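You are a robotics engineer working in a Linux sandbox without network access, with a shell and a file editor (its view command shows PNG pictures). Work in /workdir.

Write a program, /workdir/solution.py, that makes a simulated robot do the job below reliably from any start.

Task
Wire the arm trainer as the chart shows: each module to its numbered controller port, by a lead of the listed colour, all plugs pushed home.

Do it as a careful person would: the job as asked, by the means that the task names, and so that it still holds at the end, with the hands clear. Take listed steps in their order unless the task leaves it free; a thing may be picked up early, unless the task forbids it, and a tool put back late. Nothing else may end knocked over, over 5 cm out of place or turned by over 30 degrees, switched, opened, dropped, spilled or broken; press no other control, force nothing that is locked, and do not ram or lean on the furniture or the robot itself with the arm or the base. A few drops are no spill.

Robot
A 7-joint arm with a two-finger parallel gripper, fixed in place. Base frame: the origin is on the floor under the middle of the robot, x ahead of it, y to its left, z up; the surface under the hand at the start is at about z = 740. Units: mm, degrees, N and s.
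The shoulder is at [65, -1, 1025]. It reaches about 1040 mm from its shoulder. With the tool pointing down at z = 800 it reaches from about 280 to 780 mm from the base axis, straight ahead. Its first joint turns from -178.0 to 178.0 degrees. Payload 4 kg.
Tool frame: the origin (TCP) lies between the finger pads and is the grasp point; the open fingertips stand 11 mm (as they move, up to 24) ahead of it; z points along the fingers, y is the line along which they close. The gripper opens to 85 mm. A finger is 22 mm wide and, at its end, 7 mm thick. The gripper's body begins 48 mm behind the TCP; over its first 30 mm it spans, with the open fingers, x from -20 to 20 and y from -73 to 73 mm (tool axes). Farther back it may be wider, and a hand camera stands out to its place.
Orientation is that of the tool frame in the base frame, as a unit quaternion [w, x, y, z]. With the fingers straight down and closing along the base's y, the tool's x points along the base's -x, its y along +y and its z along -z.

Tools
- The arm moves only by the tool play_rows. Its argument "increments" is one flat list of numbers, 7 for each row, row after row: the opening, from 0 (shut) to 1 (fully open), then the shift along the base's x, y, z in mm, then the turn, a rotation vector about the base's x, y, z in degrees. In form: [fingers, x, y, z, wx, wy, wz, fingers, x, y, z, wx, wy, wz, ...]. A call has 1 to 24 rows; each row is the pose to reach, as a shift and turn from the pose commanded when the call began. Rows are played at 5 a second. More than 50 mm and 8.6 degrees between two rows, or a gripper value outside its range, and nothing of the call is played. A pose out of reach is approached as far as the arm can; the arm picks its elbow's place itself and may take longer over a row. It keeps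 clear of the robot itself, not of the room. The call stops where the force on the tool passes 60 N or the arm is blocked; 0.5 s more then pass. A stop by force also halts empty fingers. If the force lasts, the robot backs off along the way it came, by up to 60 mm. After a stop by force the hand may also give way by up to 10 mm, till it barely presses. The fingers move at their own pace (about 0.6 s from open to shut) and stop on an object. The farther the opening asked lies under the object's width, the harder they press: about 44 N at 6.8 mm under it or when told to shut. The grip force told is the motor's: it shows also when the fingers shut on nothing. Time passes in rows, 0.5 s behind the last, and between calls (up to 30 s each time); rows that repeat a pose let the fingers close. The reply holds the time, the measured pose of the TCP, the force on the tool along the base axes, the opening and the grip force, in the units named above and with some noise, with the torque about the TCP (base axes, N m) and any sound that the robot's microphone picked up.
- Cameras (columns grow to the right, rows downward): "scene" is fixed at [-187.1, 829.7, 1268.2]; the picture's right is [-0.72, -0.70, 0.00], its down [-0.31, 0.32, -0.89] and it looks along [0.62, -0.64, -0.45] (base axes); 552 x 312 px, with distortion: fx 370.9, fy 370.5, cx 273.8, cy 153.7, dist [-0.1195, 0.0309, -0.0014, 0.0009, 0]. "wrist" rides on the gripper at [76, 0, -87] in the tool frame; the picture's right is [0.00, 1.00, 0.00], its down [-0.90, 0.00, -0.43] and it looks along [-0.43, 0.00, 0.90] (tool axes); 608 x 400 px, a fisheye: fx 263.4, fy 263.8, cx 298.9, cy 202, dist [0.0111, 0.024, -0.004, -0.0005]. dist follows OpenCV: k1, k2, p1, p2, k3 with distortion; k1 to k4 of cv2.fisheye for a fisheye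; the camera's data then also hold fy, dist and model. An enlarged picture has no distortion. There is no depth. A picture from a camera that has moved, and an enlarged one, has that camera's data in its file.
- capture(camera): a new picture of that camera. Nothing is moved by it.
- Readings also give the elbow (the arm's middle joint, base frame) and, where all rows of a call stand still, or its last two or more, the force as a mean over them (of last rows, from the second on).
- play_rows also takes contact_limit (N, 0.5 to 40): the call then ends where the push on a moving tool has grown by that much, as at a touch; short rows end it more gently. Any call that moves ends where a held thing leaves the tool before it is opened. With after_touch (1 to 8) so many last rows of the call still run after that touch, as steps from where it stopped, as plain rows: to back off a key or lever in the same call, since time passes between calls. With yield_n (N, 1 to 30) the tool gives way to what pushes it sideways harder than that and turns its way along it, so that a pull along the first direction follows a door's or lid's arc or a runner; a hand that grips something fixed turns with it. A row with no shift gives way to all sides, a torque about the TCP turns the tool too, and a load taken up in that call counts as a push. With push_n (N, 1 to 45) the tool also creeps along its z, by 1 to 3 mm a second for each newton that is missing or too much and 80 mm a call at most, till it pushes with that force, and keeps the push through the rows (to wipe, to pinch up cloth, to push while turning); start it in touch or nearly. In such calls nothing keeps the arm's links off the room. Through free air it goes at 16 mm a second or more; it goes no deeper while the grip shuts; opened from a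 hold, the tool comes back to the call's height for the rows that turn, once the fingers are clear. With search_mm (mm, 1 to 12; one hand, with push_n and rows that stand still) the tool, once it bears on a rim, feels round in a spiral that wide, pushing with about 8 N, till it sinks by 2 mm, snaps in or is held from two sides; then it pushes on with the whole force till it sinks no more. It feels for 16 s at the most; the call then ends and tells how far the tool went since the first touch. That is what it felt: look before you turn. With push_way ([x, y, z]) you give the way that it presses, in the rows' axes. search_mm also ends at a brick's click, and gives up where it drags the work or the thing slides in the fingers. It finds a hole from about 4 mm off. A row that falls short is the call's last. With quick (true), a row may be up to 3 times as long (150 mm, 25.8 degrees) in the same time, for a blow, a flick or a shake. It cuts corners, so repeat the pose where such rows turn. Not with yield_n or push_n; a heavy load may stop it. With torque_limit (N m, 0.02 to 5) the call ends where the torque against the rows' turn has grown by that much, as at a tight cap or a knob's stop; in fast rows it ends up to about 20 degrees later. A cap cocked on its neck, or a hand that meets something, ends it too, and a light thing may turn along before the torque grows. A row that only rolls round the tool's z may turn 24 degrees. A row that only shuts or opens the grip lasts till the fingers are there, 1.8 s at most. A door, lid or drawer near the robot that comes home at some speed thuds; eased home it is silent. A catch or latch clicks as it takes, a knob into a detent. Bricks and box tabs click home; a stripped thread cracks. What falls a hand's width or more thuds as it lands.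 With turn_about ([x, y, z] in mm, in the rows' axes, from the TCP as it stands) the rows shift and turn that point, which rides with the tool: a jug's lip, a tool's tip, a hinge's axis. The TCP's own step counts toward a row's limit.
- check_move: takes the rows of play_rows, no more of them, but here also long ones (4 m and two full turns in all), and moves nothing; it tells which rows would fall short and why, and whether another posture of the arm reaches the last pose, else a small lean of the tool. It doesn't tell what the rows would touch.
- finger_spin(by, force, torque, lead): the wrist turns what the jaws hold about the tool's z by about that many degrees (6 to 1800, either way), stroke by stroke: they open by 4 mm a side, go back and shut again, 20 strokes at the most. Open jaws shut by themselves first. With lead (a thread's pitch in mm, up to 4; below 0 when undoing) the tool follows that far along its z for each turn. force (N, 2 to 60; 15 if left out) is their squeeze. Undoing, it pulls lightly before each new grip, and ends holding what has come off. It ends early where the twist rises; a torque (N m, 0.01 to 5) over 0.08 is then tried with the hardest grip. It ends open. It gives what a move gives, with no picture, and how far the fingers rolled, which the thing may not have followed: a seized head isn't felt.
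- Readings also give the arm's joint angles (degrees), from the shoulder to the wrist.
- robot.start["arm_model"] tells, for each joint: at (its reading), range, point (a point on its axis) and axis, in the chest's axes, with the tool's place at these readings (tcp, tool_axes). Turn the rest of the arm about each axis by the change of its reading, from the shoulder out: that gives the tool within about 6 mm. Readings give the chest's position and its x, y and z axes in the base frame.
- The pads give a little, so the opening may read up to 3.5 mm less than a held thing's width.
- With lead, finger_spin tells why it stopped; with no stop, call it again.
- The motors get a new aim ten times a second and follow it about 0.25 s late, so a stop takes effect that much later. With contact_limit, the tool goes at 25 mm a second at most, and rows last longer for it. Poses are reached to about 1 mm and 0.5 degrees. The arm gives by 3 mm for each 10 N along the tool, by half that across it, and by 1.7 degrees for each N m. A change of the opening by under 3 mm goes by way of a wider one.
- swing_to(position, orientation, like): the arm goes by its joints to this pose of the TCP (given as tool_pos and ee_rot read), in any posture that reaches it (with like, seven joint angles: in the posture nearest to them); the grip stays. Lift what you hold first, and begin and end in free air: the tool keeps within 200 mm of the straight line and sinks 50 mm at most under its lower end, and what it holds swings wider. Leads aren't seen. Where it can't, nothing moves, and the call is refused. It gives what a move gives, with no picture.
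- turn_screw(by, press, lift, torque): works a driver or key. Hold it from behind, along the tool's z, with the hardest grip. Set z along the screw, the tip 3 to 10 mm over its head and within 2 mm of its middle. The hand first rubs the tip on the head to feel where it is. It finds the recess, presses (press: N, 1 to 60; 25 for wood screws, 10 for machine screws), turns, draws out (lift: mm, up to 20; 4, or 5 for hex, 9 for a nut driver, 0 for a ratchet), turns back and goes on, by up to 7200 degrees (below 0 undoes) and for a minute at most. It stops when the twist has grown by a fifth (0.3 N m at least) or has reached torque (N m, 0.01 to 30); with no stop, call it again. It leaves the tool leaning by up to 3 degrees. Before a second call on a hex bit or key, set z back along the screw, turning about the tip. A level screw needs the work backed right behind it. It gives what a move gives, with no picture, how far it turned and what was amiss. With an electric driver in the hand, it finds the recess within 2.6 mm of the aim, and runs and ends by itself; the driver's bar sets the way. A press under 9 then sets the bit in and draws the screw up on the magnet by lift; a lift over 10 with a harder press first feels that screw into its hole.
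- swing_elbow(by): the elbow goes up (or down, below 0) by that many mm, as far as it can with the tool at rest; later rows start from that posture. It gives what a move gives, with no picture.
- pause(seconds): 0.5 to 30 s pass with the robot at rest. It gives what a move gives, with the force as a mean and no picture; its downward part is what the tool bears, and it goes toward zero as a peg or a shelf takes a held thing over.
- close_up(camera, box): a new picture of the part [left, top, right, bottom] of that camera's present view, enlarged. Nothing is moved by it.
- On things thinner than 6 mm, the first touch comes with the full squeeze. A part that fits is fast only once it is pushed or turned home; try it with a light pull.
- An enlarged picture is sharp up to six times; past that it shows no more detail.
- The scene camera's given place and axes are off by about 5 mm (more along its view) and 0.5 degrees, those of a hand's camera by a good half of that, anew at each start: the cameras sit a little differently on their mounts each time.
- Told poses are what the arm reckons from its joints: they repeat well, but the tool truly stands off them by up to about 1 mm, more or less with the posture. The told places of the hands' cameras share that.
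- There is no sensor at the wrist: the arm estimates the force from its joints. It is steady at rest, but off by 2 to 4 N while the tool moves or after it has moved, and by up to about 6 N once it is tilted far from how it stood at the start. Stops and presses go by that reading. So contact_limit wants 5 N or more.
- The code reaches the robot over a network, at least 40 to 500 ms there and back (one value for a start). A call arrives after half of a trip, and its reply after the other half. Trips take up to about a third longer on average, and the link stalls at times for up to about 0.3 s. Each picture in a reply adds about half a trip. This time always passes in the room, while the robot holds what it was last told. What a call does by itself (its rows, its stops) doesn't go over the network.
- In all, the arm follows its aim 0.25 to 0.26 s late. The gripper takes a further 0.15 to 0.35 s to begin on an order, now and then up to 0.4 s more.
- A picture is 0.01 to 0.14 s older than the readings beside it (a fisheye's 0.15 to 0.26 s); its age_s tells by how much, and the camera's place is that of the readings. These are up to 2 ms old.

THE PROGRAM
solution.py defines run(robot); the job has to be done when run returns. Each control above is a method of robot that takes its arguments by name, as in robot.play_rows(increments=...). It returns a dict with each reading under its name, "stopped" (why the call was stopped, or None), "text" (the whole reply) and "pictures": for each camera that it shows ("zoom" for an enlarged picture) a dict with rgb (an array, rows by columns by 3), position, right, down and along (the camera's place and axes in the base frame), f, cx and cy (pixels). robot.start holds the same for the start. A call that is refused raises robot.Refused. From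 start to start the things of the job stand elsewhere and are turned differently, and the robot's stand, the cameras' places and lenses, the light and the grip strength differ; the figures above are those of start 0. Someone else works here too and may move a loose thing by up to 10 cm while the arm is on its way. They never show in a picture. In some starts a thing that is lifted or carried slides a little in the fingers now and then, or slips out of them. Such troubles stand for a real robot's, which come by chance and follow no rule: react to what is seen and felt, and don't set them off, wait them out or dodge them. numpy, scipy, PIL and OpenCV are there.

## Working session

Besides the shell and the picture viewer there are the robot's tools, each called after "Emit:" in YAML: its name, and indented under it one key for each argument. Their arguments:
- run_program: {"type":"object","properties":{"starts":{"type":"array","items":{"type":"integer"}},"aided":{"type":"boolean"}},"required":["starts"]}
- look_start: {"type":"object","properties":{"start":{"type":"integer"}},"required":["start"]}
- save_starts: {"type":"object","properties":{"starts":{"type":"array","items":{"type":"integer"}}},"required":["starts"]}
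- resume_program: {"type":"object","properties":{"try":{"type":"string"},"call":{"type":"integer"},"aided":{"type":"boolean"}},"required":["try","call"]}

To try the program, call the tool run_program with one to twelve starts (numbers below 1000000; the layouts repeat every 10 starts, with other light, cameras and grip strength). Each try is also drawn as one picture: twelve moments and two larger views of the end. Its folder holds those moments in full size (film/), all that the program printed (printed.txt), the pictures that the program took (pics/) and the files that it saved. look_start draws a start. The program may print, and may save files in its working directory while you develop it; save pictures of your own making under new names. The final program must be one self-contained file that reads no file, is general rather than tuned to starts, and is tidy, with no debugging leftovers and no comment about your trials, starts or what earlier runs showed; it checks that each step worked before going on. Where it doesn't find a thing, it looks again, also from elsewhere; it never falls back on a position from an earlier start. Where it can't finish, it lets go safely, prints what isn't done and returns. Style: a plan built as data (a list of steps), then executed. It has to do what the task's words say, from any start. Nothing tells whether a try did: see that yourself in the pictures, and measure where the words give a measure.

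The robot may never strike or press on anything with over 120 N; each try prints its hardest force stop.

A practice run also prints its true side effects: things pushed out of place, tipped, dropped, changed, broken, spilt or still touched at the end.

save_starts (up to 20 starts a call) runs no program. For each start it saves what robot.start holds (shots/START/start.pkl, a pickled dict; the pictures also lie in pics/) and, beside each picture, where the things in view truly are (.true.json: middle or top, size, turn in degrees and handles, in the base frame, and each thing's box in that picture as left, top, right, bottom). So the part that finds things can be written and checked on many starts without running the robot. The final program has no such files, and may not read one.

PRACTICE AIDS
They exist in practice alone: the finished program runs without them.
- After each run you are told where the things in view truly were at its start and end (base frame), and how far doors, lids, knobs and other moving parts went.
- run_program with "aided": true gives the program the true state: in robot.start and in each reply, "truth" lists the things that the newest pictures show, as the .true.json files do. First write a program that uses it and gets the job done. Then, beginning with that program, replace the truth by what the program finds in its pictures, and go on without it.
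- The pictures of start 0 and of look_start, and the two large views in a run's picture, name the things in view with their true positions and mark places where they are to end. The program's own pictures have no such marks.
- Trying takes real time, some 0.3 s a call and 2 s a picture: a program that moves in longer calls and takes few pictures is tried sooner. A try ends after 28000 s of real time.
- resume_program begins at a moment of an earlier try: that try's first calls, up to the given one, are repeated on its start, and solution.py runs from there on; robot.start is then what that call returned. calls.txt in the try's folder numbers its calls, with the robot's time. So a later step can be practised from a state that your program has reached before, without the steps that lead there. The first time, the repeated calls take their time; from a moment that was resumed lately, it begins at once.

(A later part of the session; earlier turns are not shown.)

```bash
cd /workdir && cat src/d_work.py
```

```text
# ---------------------------------------------------------------------------- the work

Grasps = namedtuple("Grasps", "tool opening cost upright")


def possible_grasps():
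    """The tool's poses in the frame of a lying plug.

    Only those from behind at a low slant let the plug be stood upright; the others serve to move it.
    """
    skews = (0, -12, 12, -24, 24, -34, 34)
    side, lean, skew = np.vstack([grid((0,), (60, 55, 50, 45), skews[:5]),
                                  grid((0,), (-25, -12, 0, 12, 25, 35), skews),
                                  grid((180,), (-25, -12, 0, 12, 25, 35, 45, 55), skews)]).T
    upright = (side == 0) & (lean >= 45)
    axes = attitude(side + skew, lean)
    back = np.where(upright, 5.0, 0.0)          # the pads bear on the rear half of the body
    ahead = np.where(upright, 13.2 - PAD * np.cos(np.radians(lean)), 10 * np.sin(np.radians(lean)))
    tips = (heading(side + skew) * ahead[:, None] - np.outer(back, [1, 0, 0])
            + np.outer(PAD * abs(np.sin(np.radians(lean))) + 1 - BODY[2], UP))
    cost = np.where(upright, (lean - 56) ** 2 / 20, 55 + abs(lean) / 10 + side / 20) + skew ** 2 / 70
    return Grasps(frame(axes, tips - FINGERTIP * axes[..., 2]), AJAR + 0.35 * abs(skew), cost, upright)


GRASPS = possible_grasps()
OUTLINE = np.vstack([grid((-12, -4, 4, 12), (-6, 6), (3,)), [BOOT, 0.7 * TIP, TIP]])     # points of a plug
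HOOKS = np.array([[82.0, 0.0, -95.0], [-54.0, 0.0, -100.0]])    # what stands out from the hand: its camera and a stub
SIDES = np.arange(0, 360, 10)


def peek_pose(tool):
    """Where the hand stands, a little back from a grasp, to have a close look at the plug."""
    tilt, spin = tilt_and_spin(tool)
    axes = turn(tilt * 40 / np.maximum(norm(tilt, axis=-1, keepdims=True), 40)) @ attitude(spin, 0)
    return frame(axes, apply(tool, FINGERTIP * UP) - (FINGERTIP + 70) * axes[..., 2] + 10 * UP)


def squared(grip):
    """How a plug sits in the tool once the pads have squared it."""
    pin, side = unit(grip[..., :3, 0] * [1, 0, 1]), np.sign(grip[..., 1:2, 1]) * ASIDE
    return frame(np.stack([pin, side, np.cross(pin, side)], -1), place(grip) * [1, 0, 1])


def standing(hole, side):
    """A plug with its tip at the hole and the face that lay on top toward the bearing `side`."""
    return frame(euler("ZY", side, 90), hole + TIP[0] * UP)


def drawn_length(plug, way):
    """How far along a way a held plug's cable reaches when it is drawn out by a plug's weight."""
    return CABLE - 2 * BEND * (1 - np.sqrt(np.clip(1 - plug[..., :3, 0] @ way, 0, 2) / 2))[..., None]


class Wirer:
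    """Carries out the steps of a plan."""

    def __init__(self, arm, bench, plan):
        self.arm, self.bench = arm, bench
        self.ends = {step: np.array(step.ends) for step in plan}    # where its plugs were last; loose ones first
        self.colour = self.grip = None      # of the held plug; grip is its pose in the tool
        self.tether = None                  # where the other end of the held lead is
        self.tools = {}                     # socket: the tool's pose, on the deck, that seated its plug
        self.tried = []                     # where grasps have failed
        self.used = []                      # where plugs of the present lead were laid, and whether by hand
        self.patience = 110                 # how often a plug may yet be taken up

    # ------------------------------------------------------------------------ room to move

    def clearance(self, tool):
        """How far the hand stays from the nearest thing."""
        return self.bench.solid.gap(apply(tool, np.vstack([points for points, _, _ in hand_parts(AJAR)]))).min(-1)

    def crowding(self, tool, opening=AJAR):
        """The cost of a pose for want of room; a tight one is a last resort."""
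        cost = 0
        for points, tight, ample in hand_parts(opening):
            gap = self.bench.solid.gap(apply(tool, points)).min(-1)
            cost += np.minimum(shortfall(gap, tight, ample), 60 + 15 * (tight - gap).clip(0)) + UNFIT * (gap < tight - 3)
        return cost

    def snagging(self, tools):
        """The cost of poses in which the hand could get under an arching cable."""
        hooks = apply(tools, HOOKS)
        height = hooks[..., 2] - self.bench.deck[2, 3]
        columns = hooks.reshape(-1, 1, 3) + np.outer((5, 20, 35, 50), UP)
        gaps = self.bench.top.sample(columns, self.arch_gaps).min(1).reshape(height.shape)
        return 45 * (np.clip((35 - gaps) / 20, 0, 1) * np.clip((135 - height) / 30, 0, 1) * (height > 20)).max(-1)

    def burden(self, tool, opening=AJAR):
        """The cost of a pose, to the arm and for want of room."""
        return self.arm.strain(tool) + self.crowding(tool, opening)

    def travel(self, goal, rise):
        """Goes up, over and down to a pose, high enough to clear everything."""
        for height in range(rise, rise + 200, 20):
            over = shifted(goal, height * UP)
            up = shifted(self.arm.pose, max(0, over[2, 3] - self.arm.pose[2, 3]) * UP)
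            if self.clearance(self.arm.path(up, over)).min() > 33:
                break
        self.arm.move(up, over, goal)

    def rise_clear(self):
        """Raises the open hand out from among the cables; if one has caught on it, backs off the way that it pulls."""
        arm = self.arm
        start = arm.pose
        for swerve in (0, 60, -60, 120, -120, 180):
            before = np.array(arm.reply["force"])
            if not arm.feel(max(self.bench.deck[2, 3] + 180 - arm.pose[2, 3], 5) * UP, step=5, limit=5):
                return
            pull = unit((arm.reply["force"] - before) * [1, 1, 0])
            dbg("HOOKED", place(arm.pose), arm.reply["force"], before)  #D
            arm.move(frame(start[:3, :3], [*place(arm.pose)[:2], start[2, 3]]), start)
            arm.feel(euler("Z", swerve) @ (45 * pull), step=5, limit=5)
        raise Trouble("a cable has caught on the hand")

    def lift(self):
        """Lifts the held plug a little; if something holds the hand back, the plug is left where it was."""
        start = self.arm.pose
        if self.arm.feel(60 * UP, step=5):
            self.arm.move(start)
            self.grip = None
            raise Trouble("a cable has caught on the hand")

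    def map_room(self, lead):
        """Maps how far the ground round each place is level and bare but for this lead, and where cables arch."""
        bench = self.bench
        clutter, arches = np.zeros((2, *bench.top.rgb.shape[:2]), np.uint8)
        for colour, mask in bench.masks.items():
            mask, strands = morph(mask, cv2.MORPH_OPEN, 1), bench.strands[colour]
            others = mask & ~np.isin(strands, [plug.strand for plug in lead if plug.colour == colour])
            clutter |= others
            arches |= others & np.isin(strands, [bench.strand_at(colour, apply(bench.deck, place(plug.pose)))
                                                 for plug in bench.seated.values() if plug.colour == colour])
        self.arch_gaps = cv2.distanceTransform(1 - arches, cv2.DIST_L2, 5) / bench.top.scale(place(bench.deck))
        heights = bench.solid.heights
        cells = bench.solid.corner + Relief.STEP * np.dstack(np.indices(heights.shape)[::-1])
        points = np.dstack([cells, heights])
        bare = ((bench.top.sample(points, morph(clutter, cv2.MORPH_DILATE, 2)) == 0)
                & (morph(heights, cv2.MORPH_GRADIENT, 1) == 0)
                & (heights == bench.ground.heights) & (heights > TABLE_Z))
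        self.room = Relief.STEP * cv2.distanceTransform(bare.astype(np.uint8), cv2.DIST_L2, 5)
        points = points[::6, ::6][self.room[::6, ::6] > 8]
        self.spots = frame(euler("Z", np.arange(0, 360, 15)), points[:, None] + BODY[2] * UP).reshape(-1, 4, 4)

    def want_of_room(self, spots, ample):
        """The cost of spots for being narrow; from a ledge on the trainer a plug would fall between its parts."""
        room = self.bench.solid.at(apply(spots, np.outer((-24, -8, 8, 20), AHEAD)), self.room).min(-1)
        return 3 * shortfall(room, 6, ample) + 60 * (room < 0.45 * ample) * (spots[:, 2, 3] > self.bench.deck[2, 3])

    def best_spot(self, cost, by_hand):
        """The index of the spot that costs least, with the grasp from behind that is to follow, and that cost.

        by_hand: the held plug is put there, else the hanging one.
        """
        if not len(cost):
            raise Trouble("there is no room to lay a plug")
        cost = cost + self.want_of_room(self.spots, 24 if by_hand else 38)
        cost += sum(15 * (level_distance(place(self.spots), point) < 40) for point, how in self.used if how == by_hand)
        keep = np.argsort(cost)[:2000]
        straight = np.flatnonzero(GRASPS.upright & (GRASPS.opening == AJAR))[1::2]
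        cost = cost[keep] + np.minimum(UNFIT / 2, (self.burden(self.spots[keep, None] @ GRASPS.tool[straight])
                                                   + GRASPS.cost[straight]).min(1))
        if by_hand:
            cost += self.burden(self.spots[keep] @ inv(self.grip))
        return keep[cost.argmin()], cost.min()

    def tether_costs(self, anchor):
        """The cost of each spot for a plug whose cable comes from an anchor; slack would push it about."""
        bend = apply(self.spots, 2.5 * BOOT)
        route = 2.5 * norm(BOOT) + level_distance(bend, anchor)
        slant = wrap(bearing(bend - anchor) - bearing(self.spots[:, :3, 0]))
        slack = np.maximum(228 - level_distance(place(self.spots), anchor), 0)
        return shortfall(-route, -252, -238) + (slack / 22) ** 2 + (slant / 20) ** 2

    def find_spot(self):
        """The best pose in which to put the held plug down, with its cable as it comes."""
        return self.spots[self.best_spot(0.5 * self.tether_costs(self.tether), by_hand=True)[0]]

    def find_lane(self):
        """Poses for the held plug and the hanging one, between which the lead lies about straight."""
        angle, length = grid(range(-40, 41, 10), (200, 235, 265, 290)).T
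        tails = frame(euler("Z", 180 + angle), length[:, None] * heading(180 + angle))
        room = self.bench.solid.at(apply(self.spots, place(tails)), self.room)
        between = self.bench.solid.at(apply(self.spots, place(tails) / 2), self.room)
        cost = 2 * shortfall(room, 6, 36) + 4 * (between < 6) + (angle / 15) ** 2 + ((290 - length) / 28) ** 2
        on_trainer = self.spots[:, 2, 3] > self.bench.deck[2, 3]
        index, total = self.best_spot(cost.min(1) + 15 * on_trainer, by_hand=True)
        tail = self.spots[index] @ tails[cost[index].argmin()]
        tail[2, 3] = self.bench.solid.at(place(tail)) + BODY[2]
        dbg("lane", total)  #D
        return self.spots[index], tail

    # ------------------------------------------------------------------------ picking up and laying down

    def grasp_costs(self, plug, pose):
        """The cost of each way to grip a plug that lies at this pose."""
        tools = pose @ GRASPS.tool
        cost = (GRASPS.cost + self.prospects + self.snagging(tools)
                + 0.3 * self.burden(self.arm.within_reach(peek_pose(tools)))
                + [self.burden(tool, opening) for tool, opening in zip(tools, GRASPS.opening)])
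        others = np.reshape([apply(other.pose, OUTLINE) for other in self.bench.loose if other is not plug], (-1, 3))
        x, y, z = np.moveaxis(apply(inv(tools), others), -1, 0)
        width = GRASPS.opening[:, None] / 2 + 8 + np.clip(FINGERTIP - z - 3, 0, 7)
        cost += 70 * ((abs(x) < PAD + 2) & (abs(y) < width) & (z < FINGERTIP + 2)).any(1)
        return cost + sum(25 * (norm(place(tools) - point, axis=1) < 8) for point in self.tried)

    def grasp_cost(self, plug):
        return self.grasp_costs(plug, plug.pose).min() + 200 * max(0, 0.85 - plug.agreement)

    def look_closely(self, plug):
        """A picture of a lying plug, and its pose; it may be propped up, or lie higher than it seemed."""
        middle = place(plug.pose)
        view = self.arm.photo(middle + grid((-34, 34), (-34, 34), (0,)))
        clues = Clues(view, self.bench.gains, middle)
        flat = np.diag([3, 3, 0]), (0, 0, 8)
        free = np.array([2.5 * AHEAD, 2.5 * ASIDE, 8 * unit(middle - place(self.bench.top.pose))]), (22, 15, 10)
        pose, agreement = clues.confirm(plug.pose, plug.colour, flat, free)
        if agreement < 0.9:
            pose, agreement = max((pose, agreement), clues.confirm(plug.pose @ REVERSED, plug.colour, flat, free),
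                                  key=lambda fit: fit[1])
        if agreement < 0.7:
            raise Trouble(f"the {plug.colour} plug isn't where it was")
        lowest = min(self.bench.ground.at(place(pose)) + BODY[2], middle[2])
        middle = view.on_level(view.project(place(pose)), max(pose[2, 3], lowest))
        return view, frame(euler("ZY", bearing(pose[:3, 0]), -np.degrees(np.arcsin(pose[2, 0]))), middle)

    def cable_at(self, view, plug_pose, points):
        """Which of the points have a cable in front of them in a picture of a plug."""
        colours = sum(colour_masks(view.rgb, self.bench.gains).values())
        cables = view.cover(morph(colours, cv2.MORPH_OPEN, view.scale(place(plug_pose))), plug_pose, BODY + 1.5, 0)
        return view.sample(points, cables) > 0

    def pick(self, plug):
        """Grips a plug and lifts it a little; tells whether it can be stood upright in this grip."""
        arm = self.arm
        choice = self.grasp_costs(plug, plug.pose).argmin()
        arm.asked = GRASPS.opening[choice]
        self.travel(peek_pose(plug.pose @ GRASPS.tool[choice]), 40)
        view, pose = self.look_closely(plug)
        costs = self.grasp_costs(plug, pose)
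        costs[choice] -= 3
        changed, choice = costs.argmin() != choice, costs.argmin()
        tool, opening = pose @ GRASPS.tool[choice], GRASPS.opening[choice]
        dbg("pick", plug.colour, apply(inv(self.bench.deck), place(pose)), "head", wrap(bearing(pose[:3, 0]) - bearing(self.bench.deck[:3, 0])), "grasp", choice, costs[choice], arm.strain(tool), self.crowding(tool, opening), "pitch", -np.degrees(np.arcsin(pose[2, 0])))  #D
        if self.burden(tool, opening) >= UNFIT:
            raise Trouble(f"the fingers can't get at the {plug.colour} plug")
        self.tried.append(place(tool))
        footprint = apply(tool, raster((-PAD - 2, PAD + 2, -opening / 2 - 8, opening / 2 + 8), 1) + FINGERTIP * UP)
        footprint[..., 2] = pose[2, 3] - 4
        over_cable = self.cable_at(view, pose, footprint).sum() > 12
        if over_cable: dbg("OVER CABLE", int(self.cable_at(view, pose, footprint).sum()))  #D
        tool = shifted(tool, 3.4 * over_cable * UP)
        arm.asked = opening
        if changed:
            self.travel(shifted(tool, 16 * UP), 40)
        else:
            arm.move(shifted(tool, 35 * UP), shifted(tool, 16 * UP))
        if arm.feel(place(tool) - place(arm.pose), step=4):
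            arm.nudge(1.5 * UP)
< truncated lines 261-427 >
...          side, cost = self.best_side(socket, self.tether, failed)
            if len(failed) > 2 or cost >= UNFIT:
                raise Trouble("the plug doesn't go in")
            self.lift()
            self.arch_to(self.over(hole, side, 14))
            self.travel(self.over(hole, side, 14), 30)
        bench.seated[socket] = Plug(self.colour, inv(bench.deck) @ standing(hole - PIN * UP, side))
        self.tools[socket] = inv(bench.deck) @ arm.pose
        arm.fingers(AJAR)
        self.grip = None
        arm.feel(-45 * arm.pose[:3, 2], step=5, limit=5)
        self.rise_clear()

    def seat(self, socket, side):
        """Aims the pin at the hole, and round it if it misses, and pushes; tells whether the plug snapped in."""
        arm, hole = self.arm, self.bench.socket(socket)
        offsets = [(0.6, 0), (2.9, 0), (-1.7, 0), (0.6, 2.3), (0.6, -2.3), (5, 0), (-3.8, 0)]
        blocked = 0         # times in a row that something was in the way
        dbg("insert", socket, SOCKETS[socket], "side", wrap(side - bearing(self.bench.deck[:3, 0])), "cost", self.side_costs(socket, self.grip)[side // 10], "snag", self.snagging(self.over(hole, side, -PIN)[None]))  #D
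        for _ in range(8):
            view = self.photo_of_held()
            if blocked and self.sweep_clear(view, hole, side):
                view = self.photo_of_held()
            elif blocked > 1:
                break
            self.check_grip(view, 0.7)
            if not offsets or blocked > 3 or self.burden(self.over(hole, side, -PIN)) >= UNFIT:
                break
            aim = self.sight_hole(view, hole) + euler("Z", side) @ [*offsets[0], 0]
            arm.move(self.over(aim, side, 11), self.over(aim, side, 3.5))
            arm.feel(-15 * UP, step=1.5)
            entered = self.depth(hole) > 4.5
            blocked = blocked + 1 if entered or self.depth(hole) < -1.5 else 0
            dbg("depth", self.depth(hole), "offset", offsets[0], "off", euler("Z", side).T @ (apply(arm.pose @ self.grip, TIP) - aim))  #D
            if entered and self.push_home(hole):
                dbg("home", euler("Z", side).T @ (apply(arm.pose @ self.grip, TIP) - aim), "from hole", euler("Z", side).T @ (apply(arm.pose @ self.grip, TIP) - hole))  #D
                return True
            if not blocked:
                offsets.pop(0)
            self.draw_out(hole)
            arm.move(self.over(hole, side, 14))
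        return False

    def push_home(self, hole):
        """Pushes the entered plug on till it snaps in; the arm is left bearing nothing."""
        aimed, snapped = self.depth(hole), False
        for target in (PIN + 5, PIN + 8, PIN + 11):     # the arm gives way, so these set the force
            before = self.depth(hole)
            snapped = "snap" in self.arm.nudge((aimed - target) * UP, 4)["text"]
            aimed = target
            dbg("push", snapped, self.depth(hole), self.arm.reply["force"])  #D
            if snapped or self.depth(hole) < min(before + 1, PIN - 5):
                break
        self.arm.nudge((aimed - self.depth(hole)) * UP, 2)
        return snapped

    def draw_out(self, hole):
        """Draws the held plug straight up till its pin is free."""
        for _ in range(3):
            if self.depth(hole) > -3:
                self.arm.feel((self.depth(hole) + 6) * UP, step=3, limit=25)
        if self.depth(hole) > -1:
            raise Trouble("the plug sticks in the socket")

    def unplug(self, socket):
        """Takes a seated plug out again, gripping it as it was put in."""
        arm, bench = self.arm, self.bench
        tool, plug = bench.deck @ self.tools[socket], bench.seated[socket]
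        dbg("UNPLUG", socket)  #D
        arm.asked = AJAR
        self.travel(shifted(tool, -45 * tool[:3, 2]), 90)
        arm.move(shifted(tool, -25 * tool[:3, 2]))
        if arm.feel(place(tool) - place(arm.pose), step=4):
            raise Trouble("the fingers landed on something")
        self.close_on(plug.colour, bench.deck @ plug.pose)
        self.draw_out(bench.socket(socket))
        del bench.seated[socket]
        bench.map_relief()
        self.tether = bench.socket(socket)
        self.lift()
        self.check_grip(self.photo_of_held(), 1.5)

    # ------------------------------------------------------------------------ one lead

    def open_sockets(self, step):
        return [socket for socket in step.sockets if socket not in self.bench.seated]

    def loose_ends(self, step):
        """The loose plugs of this step's lead; each plug belongs to the lead that was last nearest."""
        plugs = [plug for plug in self.bench.loose if plug.colour == step.colour]
        wanted = [(other, k) for other in self.ends if other.colour == step.colour
                  for k in range(len(self.open_sockets(other)))]
        doubt = np.reshape([np.sqrt(level_distance(place(plug.pose), self.ends[other][k]))
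                            + 60 * max(0, 0.85 - plug.agreement) for other, k in wanted for plug in plugs],
                           (len(wanted), len(plugs)))
        found = []
        for row, column in zip(*linear_sum_assignment(doubt)):
            other, k = wanted[row]
            self.ends[other][k] = place(plugs[column].pose)
            found += [plugs[column]] * (other == step)
        return found

    def weigh_grips(self, step):
        """Works out how much worse than the best each grip from behind will do at the step's sockets."""
        grips = squared(inv(GRASPS.tool[GRASPS.upright]))[:, None]
        costs = np.min([self.side_costs(socket, grips).min(-1) for socket in self.open_sockets(step)], 0)
        self.prospects = np.zeros(len(GRASPS.cost))
        self.prospects[GRASPS.upright] = np.minimum(0.7 * (costs - costs.min()), 70)

    def advance(self, step, afresh):
        """Does the next thing for a lead: seats one of its plugs, or lays it where that can be done.

        afresh: a plug that is already seated is taken out, to lift the lead from where it can't be got at.
        """
        bench = self.bench
        anchor = next((socket for socket in step.sockets if socket in bench.seated), None)
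        lead = self.loose_ends(step)
        self.map_room(lead)
        self.weigh_grips(step)
        lead.sort(key=self.grasp_cost)
        if anchor is not None and (afresh or lead and self.grasp_cost(lead[0]) >= UNFIT):
            self.unplug(anchor)
            anchor, upright, mates = None, True, lead
        elif lead:
            mates = lead[1:]
            self.tether = place(lead[-1].pose) if anchor is None else bench.socket(anchor)
            upright = self.pick(lead[0])
        else:
            raise Trouble(f"no {step.colour} plug is to be seen")
        if anchor is not None:
            self.finish(step, upright)
        else:
            tip = apply(mates[0].pose, 0.6 * TIP) if mates else self.tether
            if not (upright and self.begin(step, tip)):
                self.lay_out(step, tip)

    def begin(self, step, tip):
        """Lays the free plug within reach of a socket and seats the held one there, if that can be done."""
        options, points = [], place(self.spots)
        for first, second in (step.sockets, step.sockets[::-1]):
            hole = self.bench.socket(first)
            sides, seating = self.best_side(first, points)
            # A cable that has to bend round from the far side draws the laid plug toward the socket.
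            drag = np.clip(abs(wrap(sides - bearing(hole - points))) - 45, 0, 90)
            dragged = shifted(self.spots, drag[:, None] * unit(hole - points))
            index, cost = self.best_spot(self.tether_costs(hole) + 0.7 * seating + drag / 10
                                         + np.minimum(self.want_of_room(dragged, 38), 60) * np.minimum(drag / 20, 1),
                                         by_hand=False)
            later = min(self.best_side(second, hole)[1], 200)
            dbg("option", SOCKETS[first], "spot", apply(inv(self.bench.deck), points[index]), cost, "side", wrap(sides[index] - bearing(self.bench.deck[:3, 0])), "drag", drag[index], "seating", seating[index], later)  #D
            if seating[index] < UNFIT:
                options.append((cost + 0.7 * later, first, self.spots[index], sides[index]))
        if not options:
            return False
        _, socket, spot, side = min(options, key=lambda option: option[0])
        self.ends[step][:] = place(spot), self.bench.socket(socket)
        self.lay(tip, spot, self.over(self.bench.socket(socket), side, 0))
        self.insert(socket, side)
        return True

    def finish(self, step, upright):
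        """Seats the lead's second plug, or else puts it where it can be gripped for that."""
        socket, = self.open_sockets(step)
        side, cost = self.best_side(socket, self.tether)
        if upright and cost < UNFIT:
            self.ends[step][0] = self.bench.socket(socket)
            self.arch_to(self.over(self.bench.socket(socket), side, 14))
            self.insert(socket, side)
        else:
            spot = self.find_spot()
            self.ends[step][0] = place(spot)
            self.put_down(spot)

    def lay_out(self, step, tip):
        """Lays the whole lead down so that the held plug can be gripped anew from behind."""
        head, tail = self.find_lane()
        self.ends[step][:] = place(tail), place(head)
        self.lay(tip, tail, head @ inv(self.grip))
        self.put_down(head)

    def let_go(self):
        """Frees the hand after trouble and raises it; a plug that it holds is put down first."""
        arm = self.arm
        if self.grip is not None and arm.holds():
            try:
                if arm.feel(30 * UP, step=5, limit=10):
                    raise Trouble("the lead is caught")
                self.put_down(self.find_spot())
            except Trouble as trouble:
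                dbg("TROUBLE in letting go", trouble)  #D
                for _ in range(4):
                    drop = self.clearance(arm.pose)
                    if drop < 12 or arm.feel(min(drop - 8, 110) * -UP, step=5):
                        break
        self.grip = None
        arm.fingers(AJAR)
        self.rise_clear()

    def connect(self, step):
        """Works at a step till both of its plugs are seen to sit, or it has gone wrong too often."""
        self.used, stalled = [], 0
        for _ in range(12):
            left = self.open_sockets(step)
            dbg_round(self)  #D
            if not left or self.patience <= 0:
                return
            self.patience -= 1
            try:
                self.advance(step, afresh=stalled % 5 == 4)
                self.bench.look()
            except Trouble as trouble:
                dbg_trouble(self, trouble)  #D
                with suppress(Trouble):
                    self.let_go()
                with suppress(Trouble):
                    self.bench.look((0, 0, -130, 130)[stalled % 4])
            stalled = stalled + 1 if self.open_sockets(step) == left else 0


# ---------------------------------------------------------------------------- the plan

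Step = namedtuple("Step", "title colour sockets ends")
Lead = namedtuple("Lead", "awkwardness colour ends points")


def find_leads(bench):
    """The leads on the mat; first those with a plug that is easily gripped from behind as it lies."""
    plugs, leads = sorted(bench.loose, key=lambda plug: -plug.agreement), []
    while plugs and plugs[0].agreement > 0.78:
        first = plugs.pop(0)
        gaps = [norm(place(plug.pose) - place(first.pose)) if plug.colour == first.colour else np.inf for plug in plugs]
        poses = np.array([first.pose, (plugs.pop(np.argmin(gaps)) if min(gaps, default=np.inf) < CABLE else first).pose])
        awkwardness = min((bench.arm.strain(poses[:, None] @ GRASPS.tool) + GRASPS.cost).min() / 30, 1)
        leads.append(Lead(awkwardness, first.colour, tuple(map(tuple, place(poses))),
                          apply(inv(bench.deck) @ poses, np.outer(range(-150, 30, 20), AHEAD)).reshape(-1, 3)))
    return sorted(leads, key=lambda lead: lead.awkwardness)


def make_plan(bench, wiring):
    """One step for each row of the chart, with a lead for it, in an order that leaves room for the later ones."""
    leads = find_leads(bench)
    unseen = Counter(colour for colour, *_ in wiring) - Counter(lead.colour for lead in leads)
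    leads += [Lead(1, colour, (tuple(place(bench.deck)),) * 2, np.zeros((1, 3))) for colour in unseen.elements()]
    ends = SOCKETS[[sockets for _, *sockets in wiring]]

    # A lead hinders a later one by lying over its sockets, or by taking up the controller's top,
    # where the spare plug of a connection far from the mat has to be laid.
    runs = np.linspace(ends[:, 0], ends[:, 1], 30, axis=1)
    gaps = norm(runs[:, None, :, None] - ends[None, :, None], axis=-1).min((2, 3))
    inner = np.clip((PLATE[1] - abs(ends[..., 0]).max(1) - 100) / 100, 0, 1)
    hindrance = np.exp(-(gaps / 25) ** 2) + inner

    # Other spare plugs are laid on the mat, where leads must have made room.
    spots = (ends[:, :, None] + 230 * heading(np.arange(0, 360, 5))).reshape(len(ends), -1, 3)
    on_mat = (abs(abs(spots[..., 0]) - 345) < 65) & (abs(spots[..., 1]) < MAT[3] - 30)
    room = [np.array([cdist(points[usable], lead.points).min(1) for lead in leads])
            for points, usable in zip(spots, on_mat)]

    @lru_cache(None)
    def order(rows, left):
        """The least cost of doing these rows with the leads that are left, and the pairs of both in turn."""
        options = []
        for row in rows:
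            lead = min(k for k in left if leads[k].colour == wiring[row][0])
            cramped = 1 - min(room[row][list(left - {lead})].min(0, initial=70).max(initial=0) / 70, 1)
            cost, rest = order(rows - {row}, left - {lead})
            cost += hindrance[row, list(rows - {row})].sum() + 4.5 * cramped + 0.1 * len(rows) * leads[lead].awkwardness
            options.append((cost, ((row, lead), *rest)))
        return min(options, default=(0, ()))

    return [Step(f"row {row + 1} of the chart ({leads[k].colour} lead)", leads[k].colour, wiring[row][1:], leads[k].ends)
            for row, k in order(frozenset(range(len(wiring))), frozenset(range(len(leads))))[1]]


def run(robot):
    arm = Arm(robot)
    try:
        bench = Bench(arm)
        wiring = bench.read_wiring()
        bench.look()
    except Trouble as trouble:
        print(f"Not done: nothing is wired, since {trouble}.")
        return
    plan = make_plan(bench, wiring)
    wirer = Wirer(arm, bench, plan)
    for step in 3 * plan:           # what failed, or came loose later, is taken up again
        if wirer.open_sockets(step): dbg("STEP", step.title, SOCKETS[list(step.sockets)], apply(inv(bench.deck), step.ends).round())  #D
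        wirer.connect(step)
    for step in plan:
        if wirer.open_sockets(step):
            print(f"Not done: {step.title}.")
```

```bash
cd /workdir && cat src/b_arm.py && cat src/hook.py && cat build.py && cat dev/ed.py
```

```text
# ---------------------------------------------------------------------------- the robot

class Arm:
    """The robot's controls, in terms of poses."""

    def __init__(self, robot):
        self.robot = robot
        start = robot.start
        self.take(start)
        self.asked = min(start["opening"], STROKE)
        model = start["arm_model"]
        chest = frame(np.transpose(start["chest axes"]), start["chest position"])
        joints = apply(chest, [*model["point"], model["tcp"]])
        self.shoulder = np.array([*joints[0, :2], joints[1, 2]])
        self.upper, self.fore, self.hand = norm(np.diff(joints[1::2], axis=0), axis=1)
        self.camera = View.of(start["pictures"]["wrist"])
        self.camera_in_tool = inv(self.pose) @ self.camera.pose
        self.mount = frame()            # how the camera truly sits, from where it is told to

    def take(self, reply):
        self.reply = reply
        self.pose = frame(Rotation.from_quat(np.roll(reply["ee_rot"], -1)).as_matrix(), reply["tool_pos"])

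    def call(self, name, **arguments):
        try:
            reply = getattr(self.robot, name)(**arguments)
        except self.robot.Refused as refusal:
            raise Trouble(f"{name} was refused: {refusal}") from refusal
        if "tool_pos" in reply:
            self.take(reply)
        return reply

    def wrist(self, pose):
        """The wrist's place, from the shoulder."""
        return place(pose) - self.hand * pose[..., :3, 2] - self.shoulder

    def posture(self, pose):
        """The joint angles that reach a pose with the elbow up."""
        wrist = self.wrist(pose)
        span = norm(wrist, axis=-1)
        elbow = np.arccos(np.clip((span ** 2 - self.upper ** 2 - self.fore ** 2)
                                  / (2 * self.upper * self.fore), -1, 1))
        shoulder = (np.arccos(wrist[..., 2] / span)
                    - np.arctan2(self.fore * np.sin(elbow), self.upper + self.fore * np.cos(elbow)))
        forearm = euler("ZY", bearing(wrist), np.degrees(shoulder + elbow))
        rest = np.swapaxes(forearm, -1, -2) @ pose[..., :3, :3]
        return np.degrees([np.radians(bearing(wrist)), shoulder, 0 * span, elbow,
                           -np.arctan2(rest[..., 1, 2], rest[..., 0, 2]),
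                           np.arccos(np.clip(rest[..., 2, 2], -1, 1)),
                           np.arctan2(rest[..., 2, 1], rest[..., 2, 0])])

    def strain(self, pose):
        """The cost of a pose for being near the limits of the arm."""
        wrist = self.wrist(pose)
        span = norm(wrist, axis=-1)
        _, shoulder, _, _, _, bend, roll = self.posture(pose)
        spin = abs(wrap(tilt_and_spin(pose)[1] - bearing(wrist)))
        return (shortfall(self.upper + self.fore - span, 14, 45) + shortfall(span, 275, 340)
                + shortfall(norm(wrist[..., :2], axis=-1), 220, 300) + shortfall(shoulder, 0, 16)
                + shortfall(-bend, -110, -95) + shortfall(-spin, -152, -130)
                + (bend > 45) * shortfall(-abs(roll), -170, -150))

    def within_reach(self, pose):
        """The pose, shifted toward the robot or away from it if the usual posture needs that."""
        wrist = self.wrist(pose)
        level, height = norm(wrist[..., :2], axis=-1), wrist[..., 2]
        near = np.sqrt(np.maximum((self.fore + 3) ** 2 - (height - self.upper) ** 2, 222 ** 2))
        far = np.sqrt(np.maximum((self.upper + self.fore - 14.5) ** 2 - height ** 2, 0))
        return shifted(pose, (np.clip(level, near, far) - level)[..., None] * heading(bearing(wrist)))

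    def path(self, start, goal, least=0):
        """Poses from start to goal, a row apart; the hand never rolls past its stop.

        With a least number of rows it sets off and arrives so softly that a hanging lead hardly swings.
        """
        (tilt0, spin0), (tilt1, spin1) = tilt_and_spin(start), tilt_and_spin(goal)
        side0, side1 = bearing(self.wrist(start)), bearing(self.wrist(goal))
        spin = wrap(side1 - side0) + wrap(spin1 - side1) - wrap(spin0 - side0)

        def between(part):
            axes = turn(tilt0 + np.outer(part, tilt1 - tilt0)) @ attitude(spin0 + part * spin, 0)
            return self.within_reach(frame(axes, place(start) + np.outer(part, place(goal) - place(start))))

        fine = between(np.linspace(0, 1, 41))
        rows = max(40 * norm(np.diff(place(fine), axis=0), axis=1).max() / 46,
                   40 * norm(turn_between(fine[:-1], fine[1:]), axis=1).max() / 8, 1)
        count = int(np.ceil(max(1.9 * rows, least) if least else rows))
        part = np.arange(1, count + 1) / count
        poses = between(part ** 3 * (10 - 15 * part + 6 * part ** 2) if least else part)
        return np.concatenate([fine[:1], poses]) if norm(place(fine[0]) - place(start)) > 2 else poses

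    def play(self, rows, **options):
        rows = [float(x) for row in rows for x in (self.asked / STROKE, *row)]
        return self.call("play_rows", increments=rows, **options)

    def move(self, *goals, least=0):
        """Goes through the poses in free air and comes to rest at the last."""
        for attempt in range(3):
            goals = self.follow(goals, least)
            if not goals:
                return
            dbg("SHORT", attempt, place(goals[0]), "from", place(self.pose), self.reply["joint angles"])  #D
            if attempt == 1:
                with suppress(Trouble):
                    self.call("swing_elbow", by=300)
        self.swing(self.within_reach(goals[-1]))

    def follow(self, goals, least):
        """Plays the way through the poses; gives those that are left where the arm fell short."""
        poses, ends = [self.pose], []
        for goal in goals:
            poses += list(self.path(poses[-1], goal, least))
            ends.append(len(poses) - 1)
        poses = np.array(poses + poses[-1:])
        for first in range(1, len(poses), 24):
            part = poses[first:first + 24]
            reply = self.play(np.hstack([place(part) - place(self.pose), turn_between(self.pose, part)]))
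            if reply["stopped"]:
                raise Trouble(f"a move was stopped: {reply['stopped']}")
            if not self.is_at(part[-1]):
                off = norm(place(part) - place(self.pose), axis=1) + 5 * norm(turn_between(self.pose, part), axis=1)
                return [goal for goal, end in zip(goals, ends) if end > first + off.argmin()] or goals[-1:]
        return []

    def glide(self, goal, least=23):
        """Goes to a pose softly, in stages that one call each can play."""
        whole = self.path(self.pose, goal)
        stages = int(np.ceil(len(whole) / 11))
        for stage in range(1, stages + 1):
            self.move(whole[len(whole) * stage // stages - 1], least=least)

    def is_at(self, goal):
        return norm(place(goal) - place(self.pose)) < 4 and norm(turn_between(self.pose, goal)) < 2.5

    def swing(self, goal):
        """Goes to a pose by the joints, into the usual posture."""
        dbg("SWING", place(goal), "from", place(self.pose), self.reply["joint angles"])  #D
        if min(goal[2, 3], self.pose[2, 3]) < TABLE_Z + 190:       # too low for so loose a way
            raise Trouble("the arm didn't get where it should")
        quaternion = np.roll(Rotation.from_matrix(goal[:3, :3]).as_quat(), 1)
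        self.call("swing_to", position=place(goal).tolist(), orientation=quaternion.tolist(),
                  like=self.posture(goal).tolist())
        if not self.is_at(goal):
            raise Trouble("the arm didn't get where it should")

    def unwind(self):
        """Takes up the usual posture if the arm has drifted far from it."""
        if abs(np.array(self.reply["joint angles"]) - self.posture(self.pose)).max() > 35:
            self.swing(self.pose)

    def feel(self, shift, step=2.0, limit=6.0):
        """Moves slowly by a shift, or till the tool touches something; tells whether it did."""
        count = int(np.clip(np.ceil(norm(shift) / step), 1, 24))
        rows = [[*(shift * (k + 1) / count), 0, 0, 0] for k in range(count)]
        return bool(self.play(rows, contact_limit=limit)["stopped"])

    def nudge(self, shift, count=1):
        """Shifts the arm's aim, whatever the tool bears."""
        return self.play([[*(shift * min(k + 1, count) / count), 0, 0, 0] for k in range(count + 1)])

    def fingers(self, opening):
        self.asked = opening
        self.play([[0] * 6] * 2)

    def holds(self):
        return self.asked == 0 and self.reply["opening"] > 2

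    def photo(self, points):
        """An enlarged picture from the hand camera that covers the points."""
        local = apply(inv(self.pose @ self.camera_in_tool @ self.mount), points)
        plane = np.clip(local[:, :2] / np.maximum(local[:, 2:], 1), -1.45, 1.45)
        (x0, y0), (x1, y1) = plane.min(0), plane.max(0)
        quad = self.camera.pixels(grid((x0, x1), (y0, y1), (1,))).reshape(2, 2, 2)
        box = np.array([quad[0, :, 0].max(), quad[:, 0, 1].max(), quad[1, :, 0].min(), quad[:, 1, 1].min()])
        box = np.clip(box, 0, self.camera.rgb.shape[1::-1] * 2)
        view = View.of(self.call("close_up", camera="wrist", box=[int(x) for x in box])["pictures"]["zoom"])
        view.pose = view.pose @ self.mount
        return view

    def aimed(self, point, distance, side, lean):
        """The pose from which the camera looks straight at a point."""
        axes = attitude(side, lean)
        return frame(axes, point - axes @ apply(self.camera_in_tool, distance * UP))




# ---- development hooks (not part of the final program)
import time as _time, pickle as _pickle, traceback as _tb
_LOG = open("log.txt", "w"); _N = [0, 0]; _T0 = _time.time(); _ARM = [None]
def _fmt(x):
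    if isinstance(x, np.ndarray): return str(np.round(x.astype(float), 2).tolist())
    if isinstance(x, (float, np.floating)): return f"{x:.2f}"
    return str(x)
def dbg(*a):
    print(f"[{_N[0]}]", *map(_fmt, a), file=_LOG, flush=True)
def dbg2(*a): dbg("  ..", *a)
def dbg_top(bench):
    im = bench.top.rgb.copy()
    for p in bench.loose:
        a, b = np.rint(bench.top.project(apply(p.pose, [[0, 0, 0], [40, 0, 0]]))).astype(int).tolist()
        cv2.arrowedLine(im, a, b, (255, 0, 255), 1); cv2.putText(im, str(p.strand), a, 0, 0.5, (255, 255, 255), 1)
    cv2.imwrite(f"top{_N[0]:04d}.jpg", im[80:-80, 130:-130, ::-1], [1, 88])
    state = {k: v for k, v in bench.__dict__.items() if k in ("home", "deck", "seated", "gains", "marks")}
    state["mount"] = bench.arm.mount; state["seated"] = {k: tuple(p) for k, p in bench.seated.items()}
    _pickle.dump(state, open(f"state{_N[0]:04d}.pkl", "wb"))
class _Rec:
    def __init__(s, robot):
        s.robot = robot; s.start = robot.start; s.Refused = robot.Refused
        s.f = open("calls.pkl", "wb"); _pickle.dump(("start", {}, robot.start), s.f)
    def __getattr__(s, name):
        def call(**k):
            _N[0] += 1
            try: r = getattr(s.robot, name)(**k)
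            except s.Refused as e:
                dbg("REFUSED", name, e); _pickle.dump((name, k, str(e)), s.f); raise
            _pickle.dump((name, k, r), s.f); s.f.flush()
            if "tool_pos" in r:
                extra = [l for l in r["text"].split("\n") if l.startswith(("heard", "stopped", "out of"))]
                dbg2(name, len(k.get("increments", [])) // 7, "t", r["t"], "real", int(_time.time() - _T0), "p", r["tool_pos"], "F", r["force"], "o", r["opening"], "q", np.round(r["joint angles"]).astype(int).tolist(), *[e[:90] for e in extra])
            return r
        return call
_run = run
def run(robot):
    try: _run(_Rec(robot))
    except Exception:
        dbg("CRASH", _tb.format_exc()); print("CRASH")
    dbg("END cpu", _time.process_time(), "real", _time.time() - _T0)
_LIMIT = [9, 4700]
def dbg_trouble(w, trouble):
    dbg("TROUBLE", trouble); _N[1] += 1
    if _N[1] >= _LIMIT[0]: w.patience = 0; dbg("ABORT")
def dbg_round(w):
    if _time.time() - _T0 > _LIMIT[1] and w.patience > 0: w.patience = 0; dbg("ABORT")
def dbg_grip(w):
    if "truth" not in w.arm.robot.start or w.colour not in ("orange", "yellow"): return
    held = w.arm.pose @ w.grip
    sv = View.of(w.arm.robot.start["pictures"]["scene"]); px = sv.project(place(held)); h = 70 * sv.scale(place(held))
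    try: r = w.arm.call("close_up", camera="scene", box=[int(max(px[0] - h, 0)), int(max(px[1] - h, 0)), int(min(px[0] + h, 552)), int(min(px[1] + h, 312))])
    except Trouble: return
    ts = [t for t in r["truth"] if t["name"] == w.colour + " plug"]
    if ts:
        t = min(ts, key=lambda t: norm(np.array(t["centre"]) - place(held)))
        dbg("   TRUE", apply(inv(held), np.array(t["centre"], float)) - [3, 0, 0], "tilt", t["tilt"], "est", np.degrees(np.arccos(-held[2, 0])), "force", w.arm.reply["finger_force"])
"""build.py [final | extra.py ...]: joins src/ into solution.py"""
import sys,glob,re
text=''.join(open(f).read() for f in sorted(glob.glob('/workdir/src/[a-z]_*.py')))
if sys.argv[1:2]==['final']:
    text=''.join(l for l in text.splitlines(True) if not l.rstrip().endswith('#D')).rstrip()+'\n'
else:
    text+=''.join(open(f).read() for f in sys.argv[1:])+open('/workdir/src/hook.py').read()
open('/workdir/solution.py','w').write(text); compile(text,'solution.py','exec'); print(len(text.splitlines()),'lines')
def sub(path, old, new):
    path='/workdir/src/'+path; t=open(path).read(); assert t.count(old)==1,(path,old,t.count(old)); open(path,'w').write(t.replace(old,new))
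def between(path, a, b, new):
    path='/workdir/src/'+path; t=open(path).read(); i=t.index(a); j=t.index(b,i) if b else len(t); open(path,'w').write(t[:i]+new+t[j:])
A,B,C,D='a_base.py','b_arm.py','c_survey.py','d_work.py'
```

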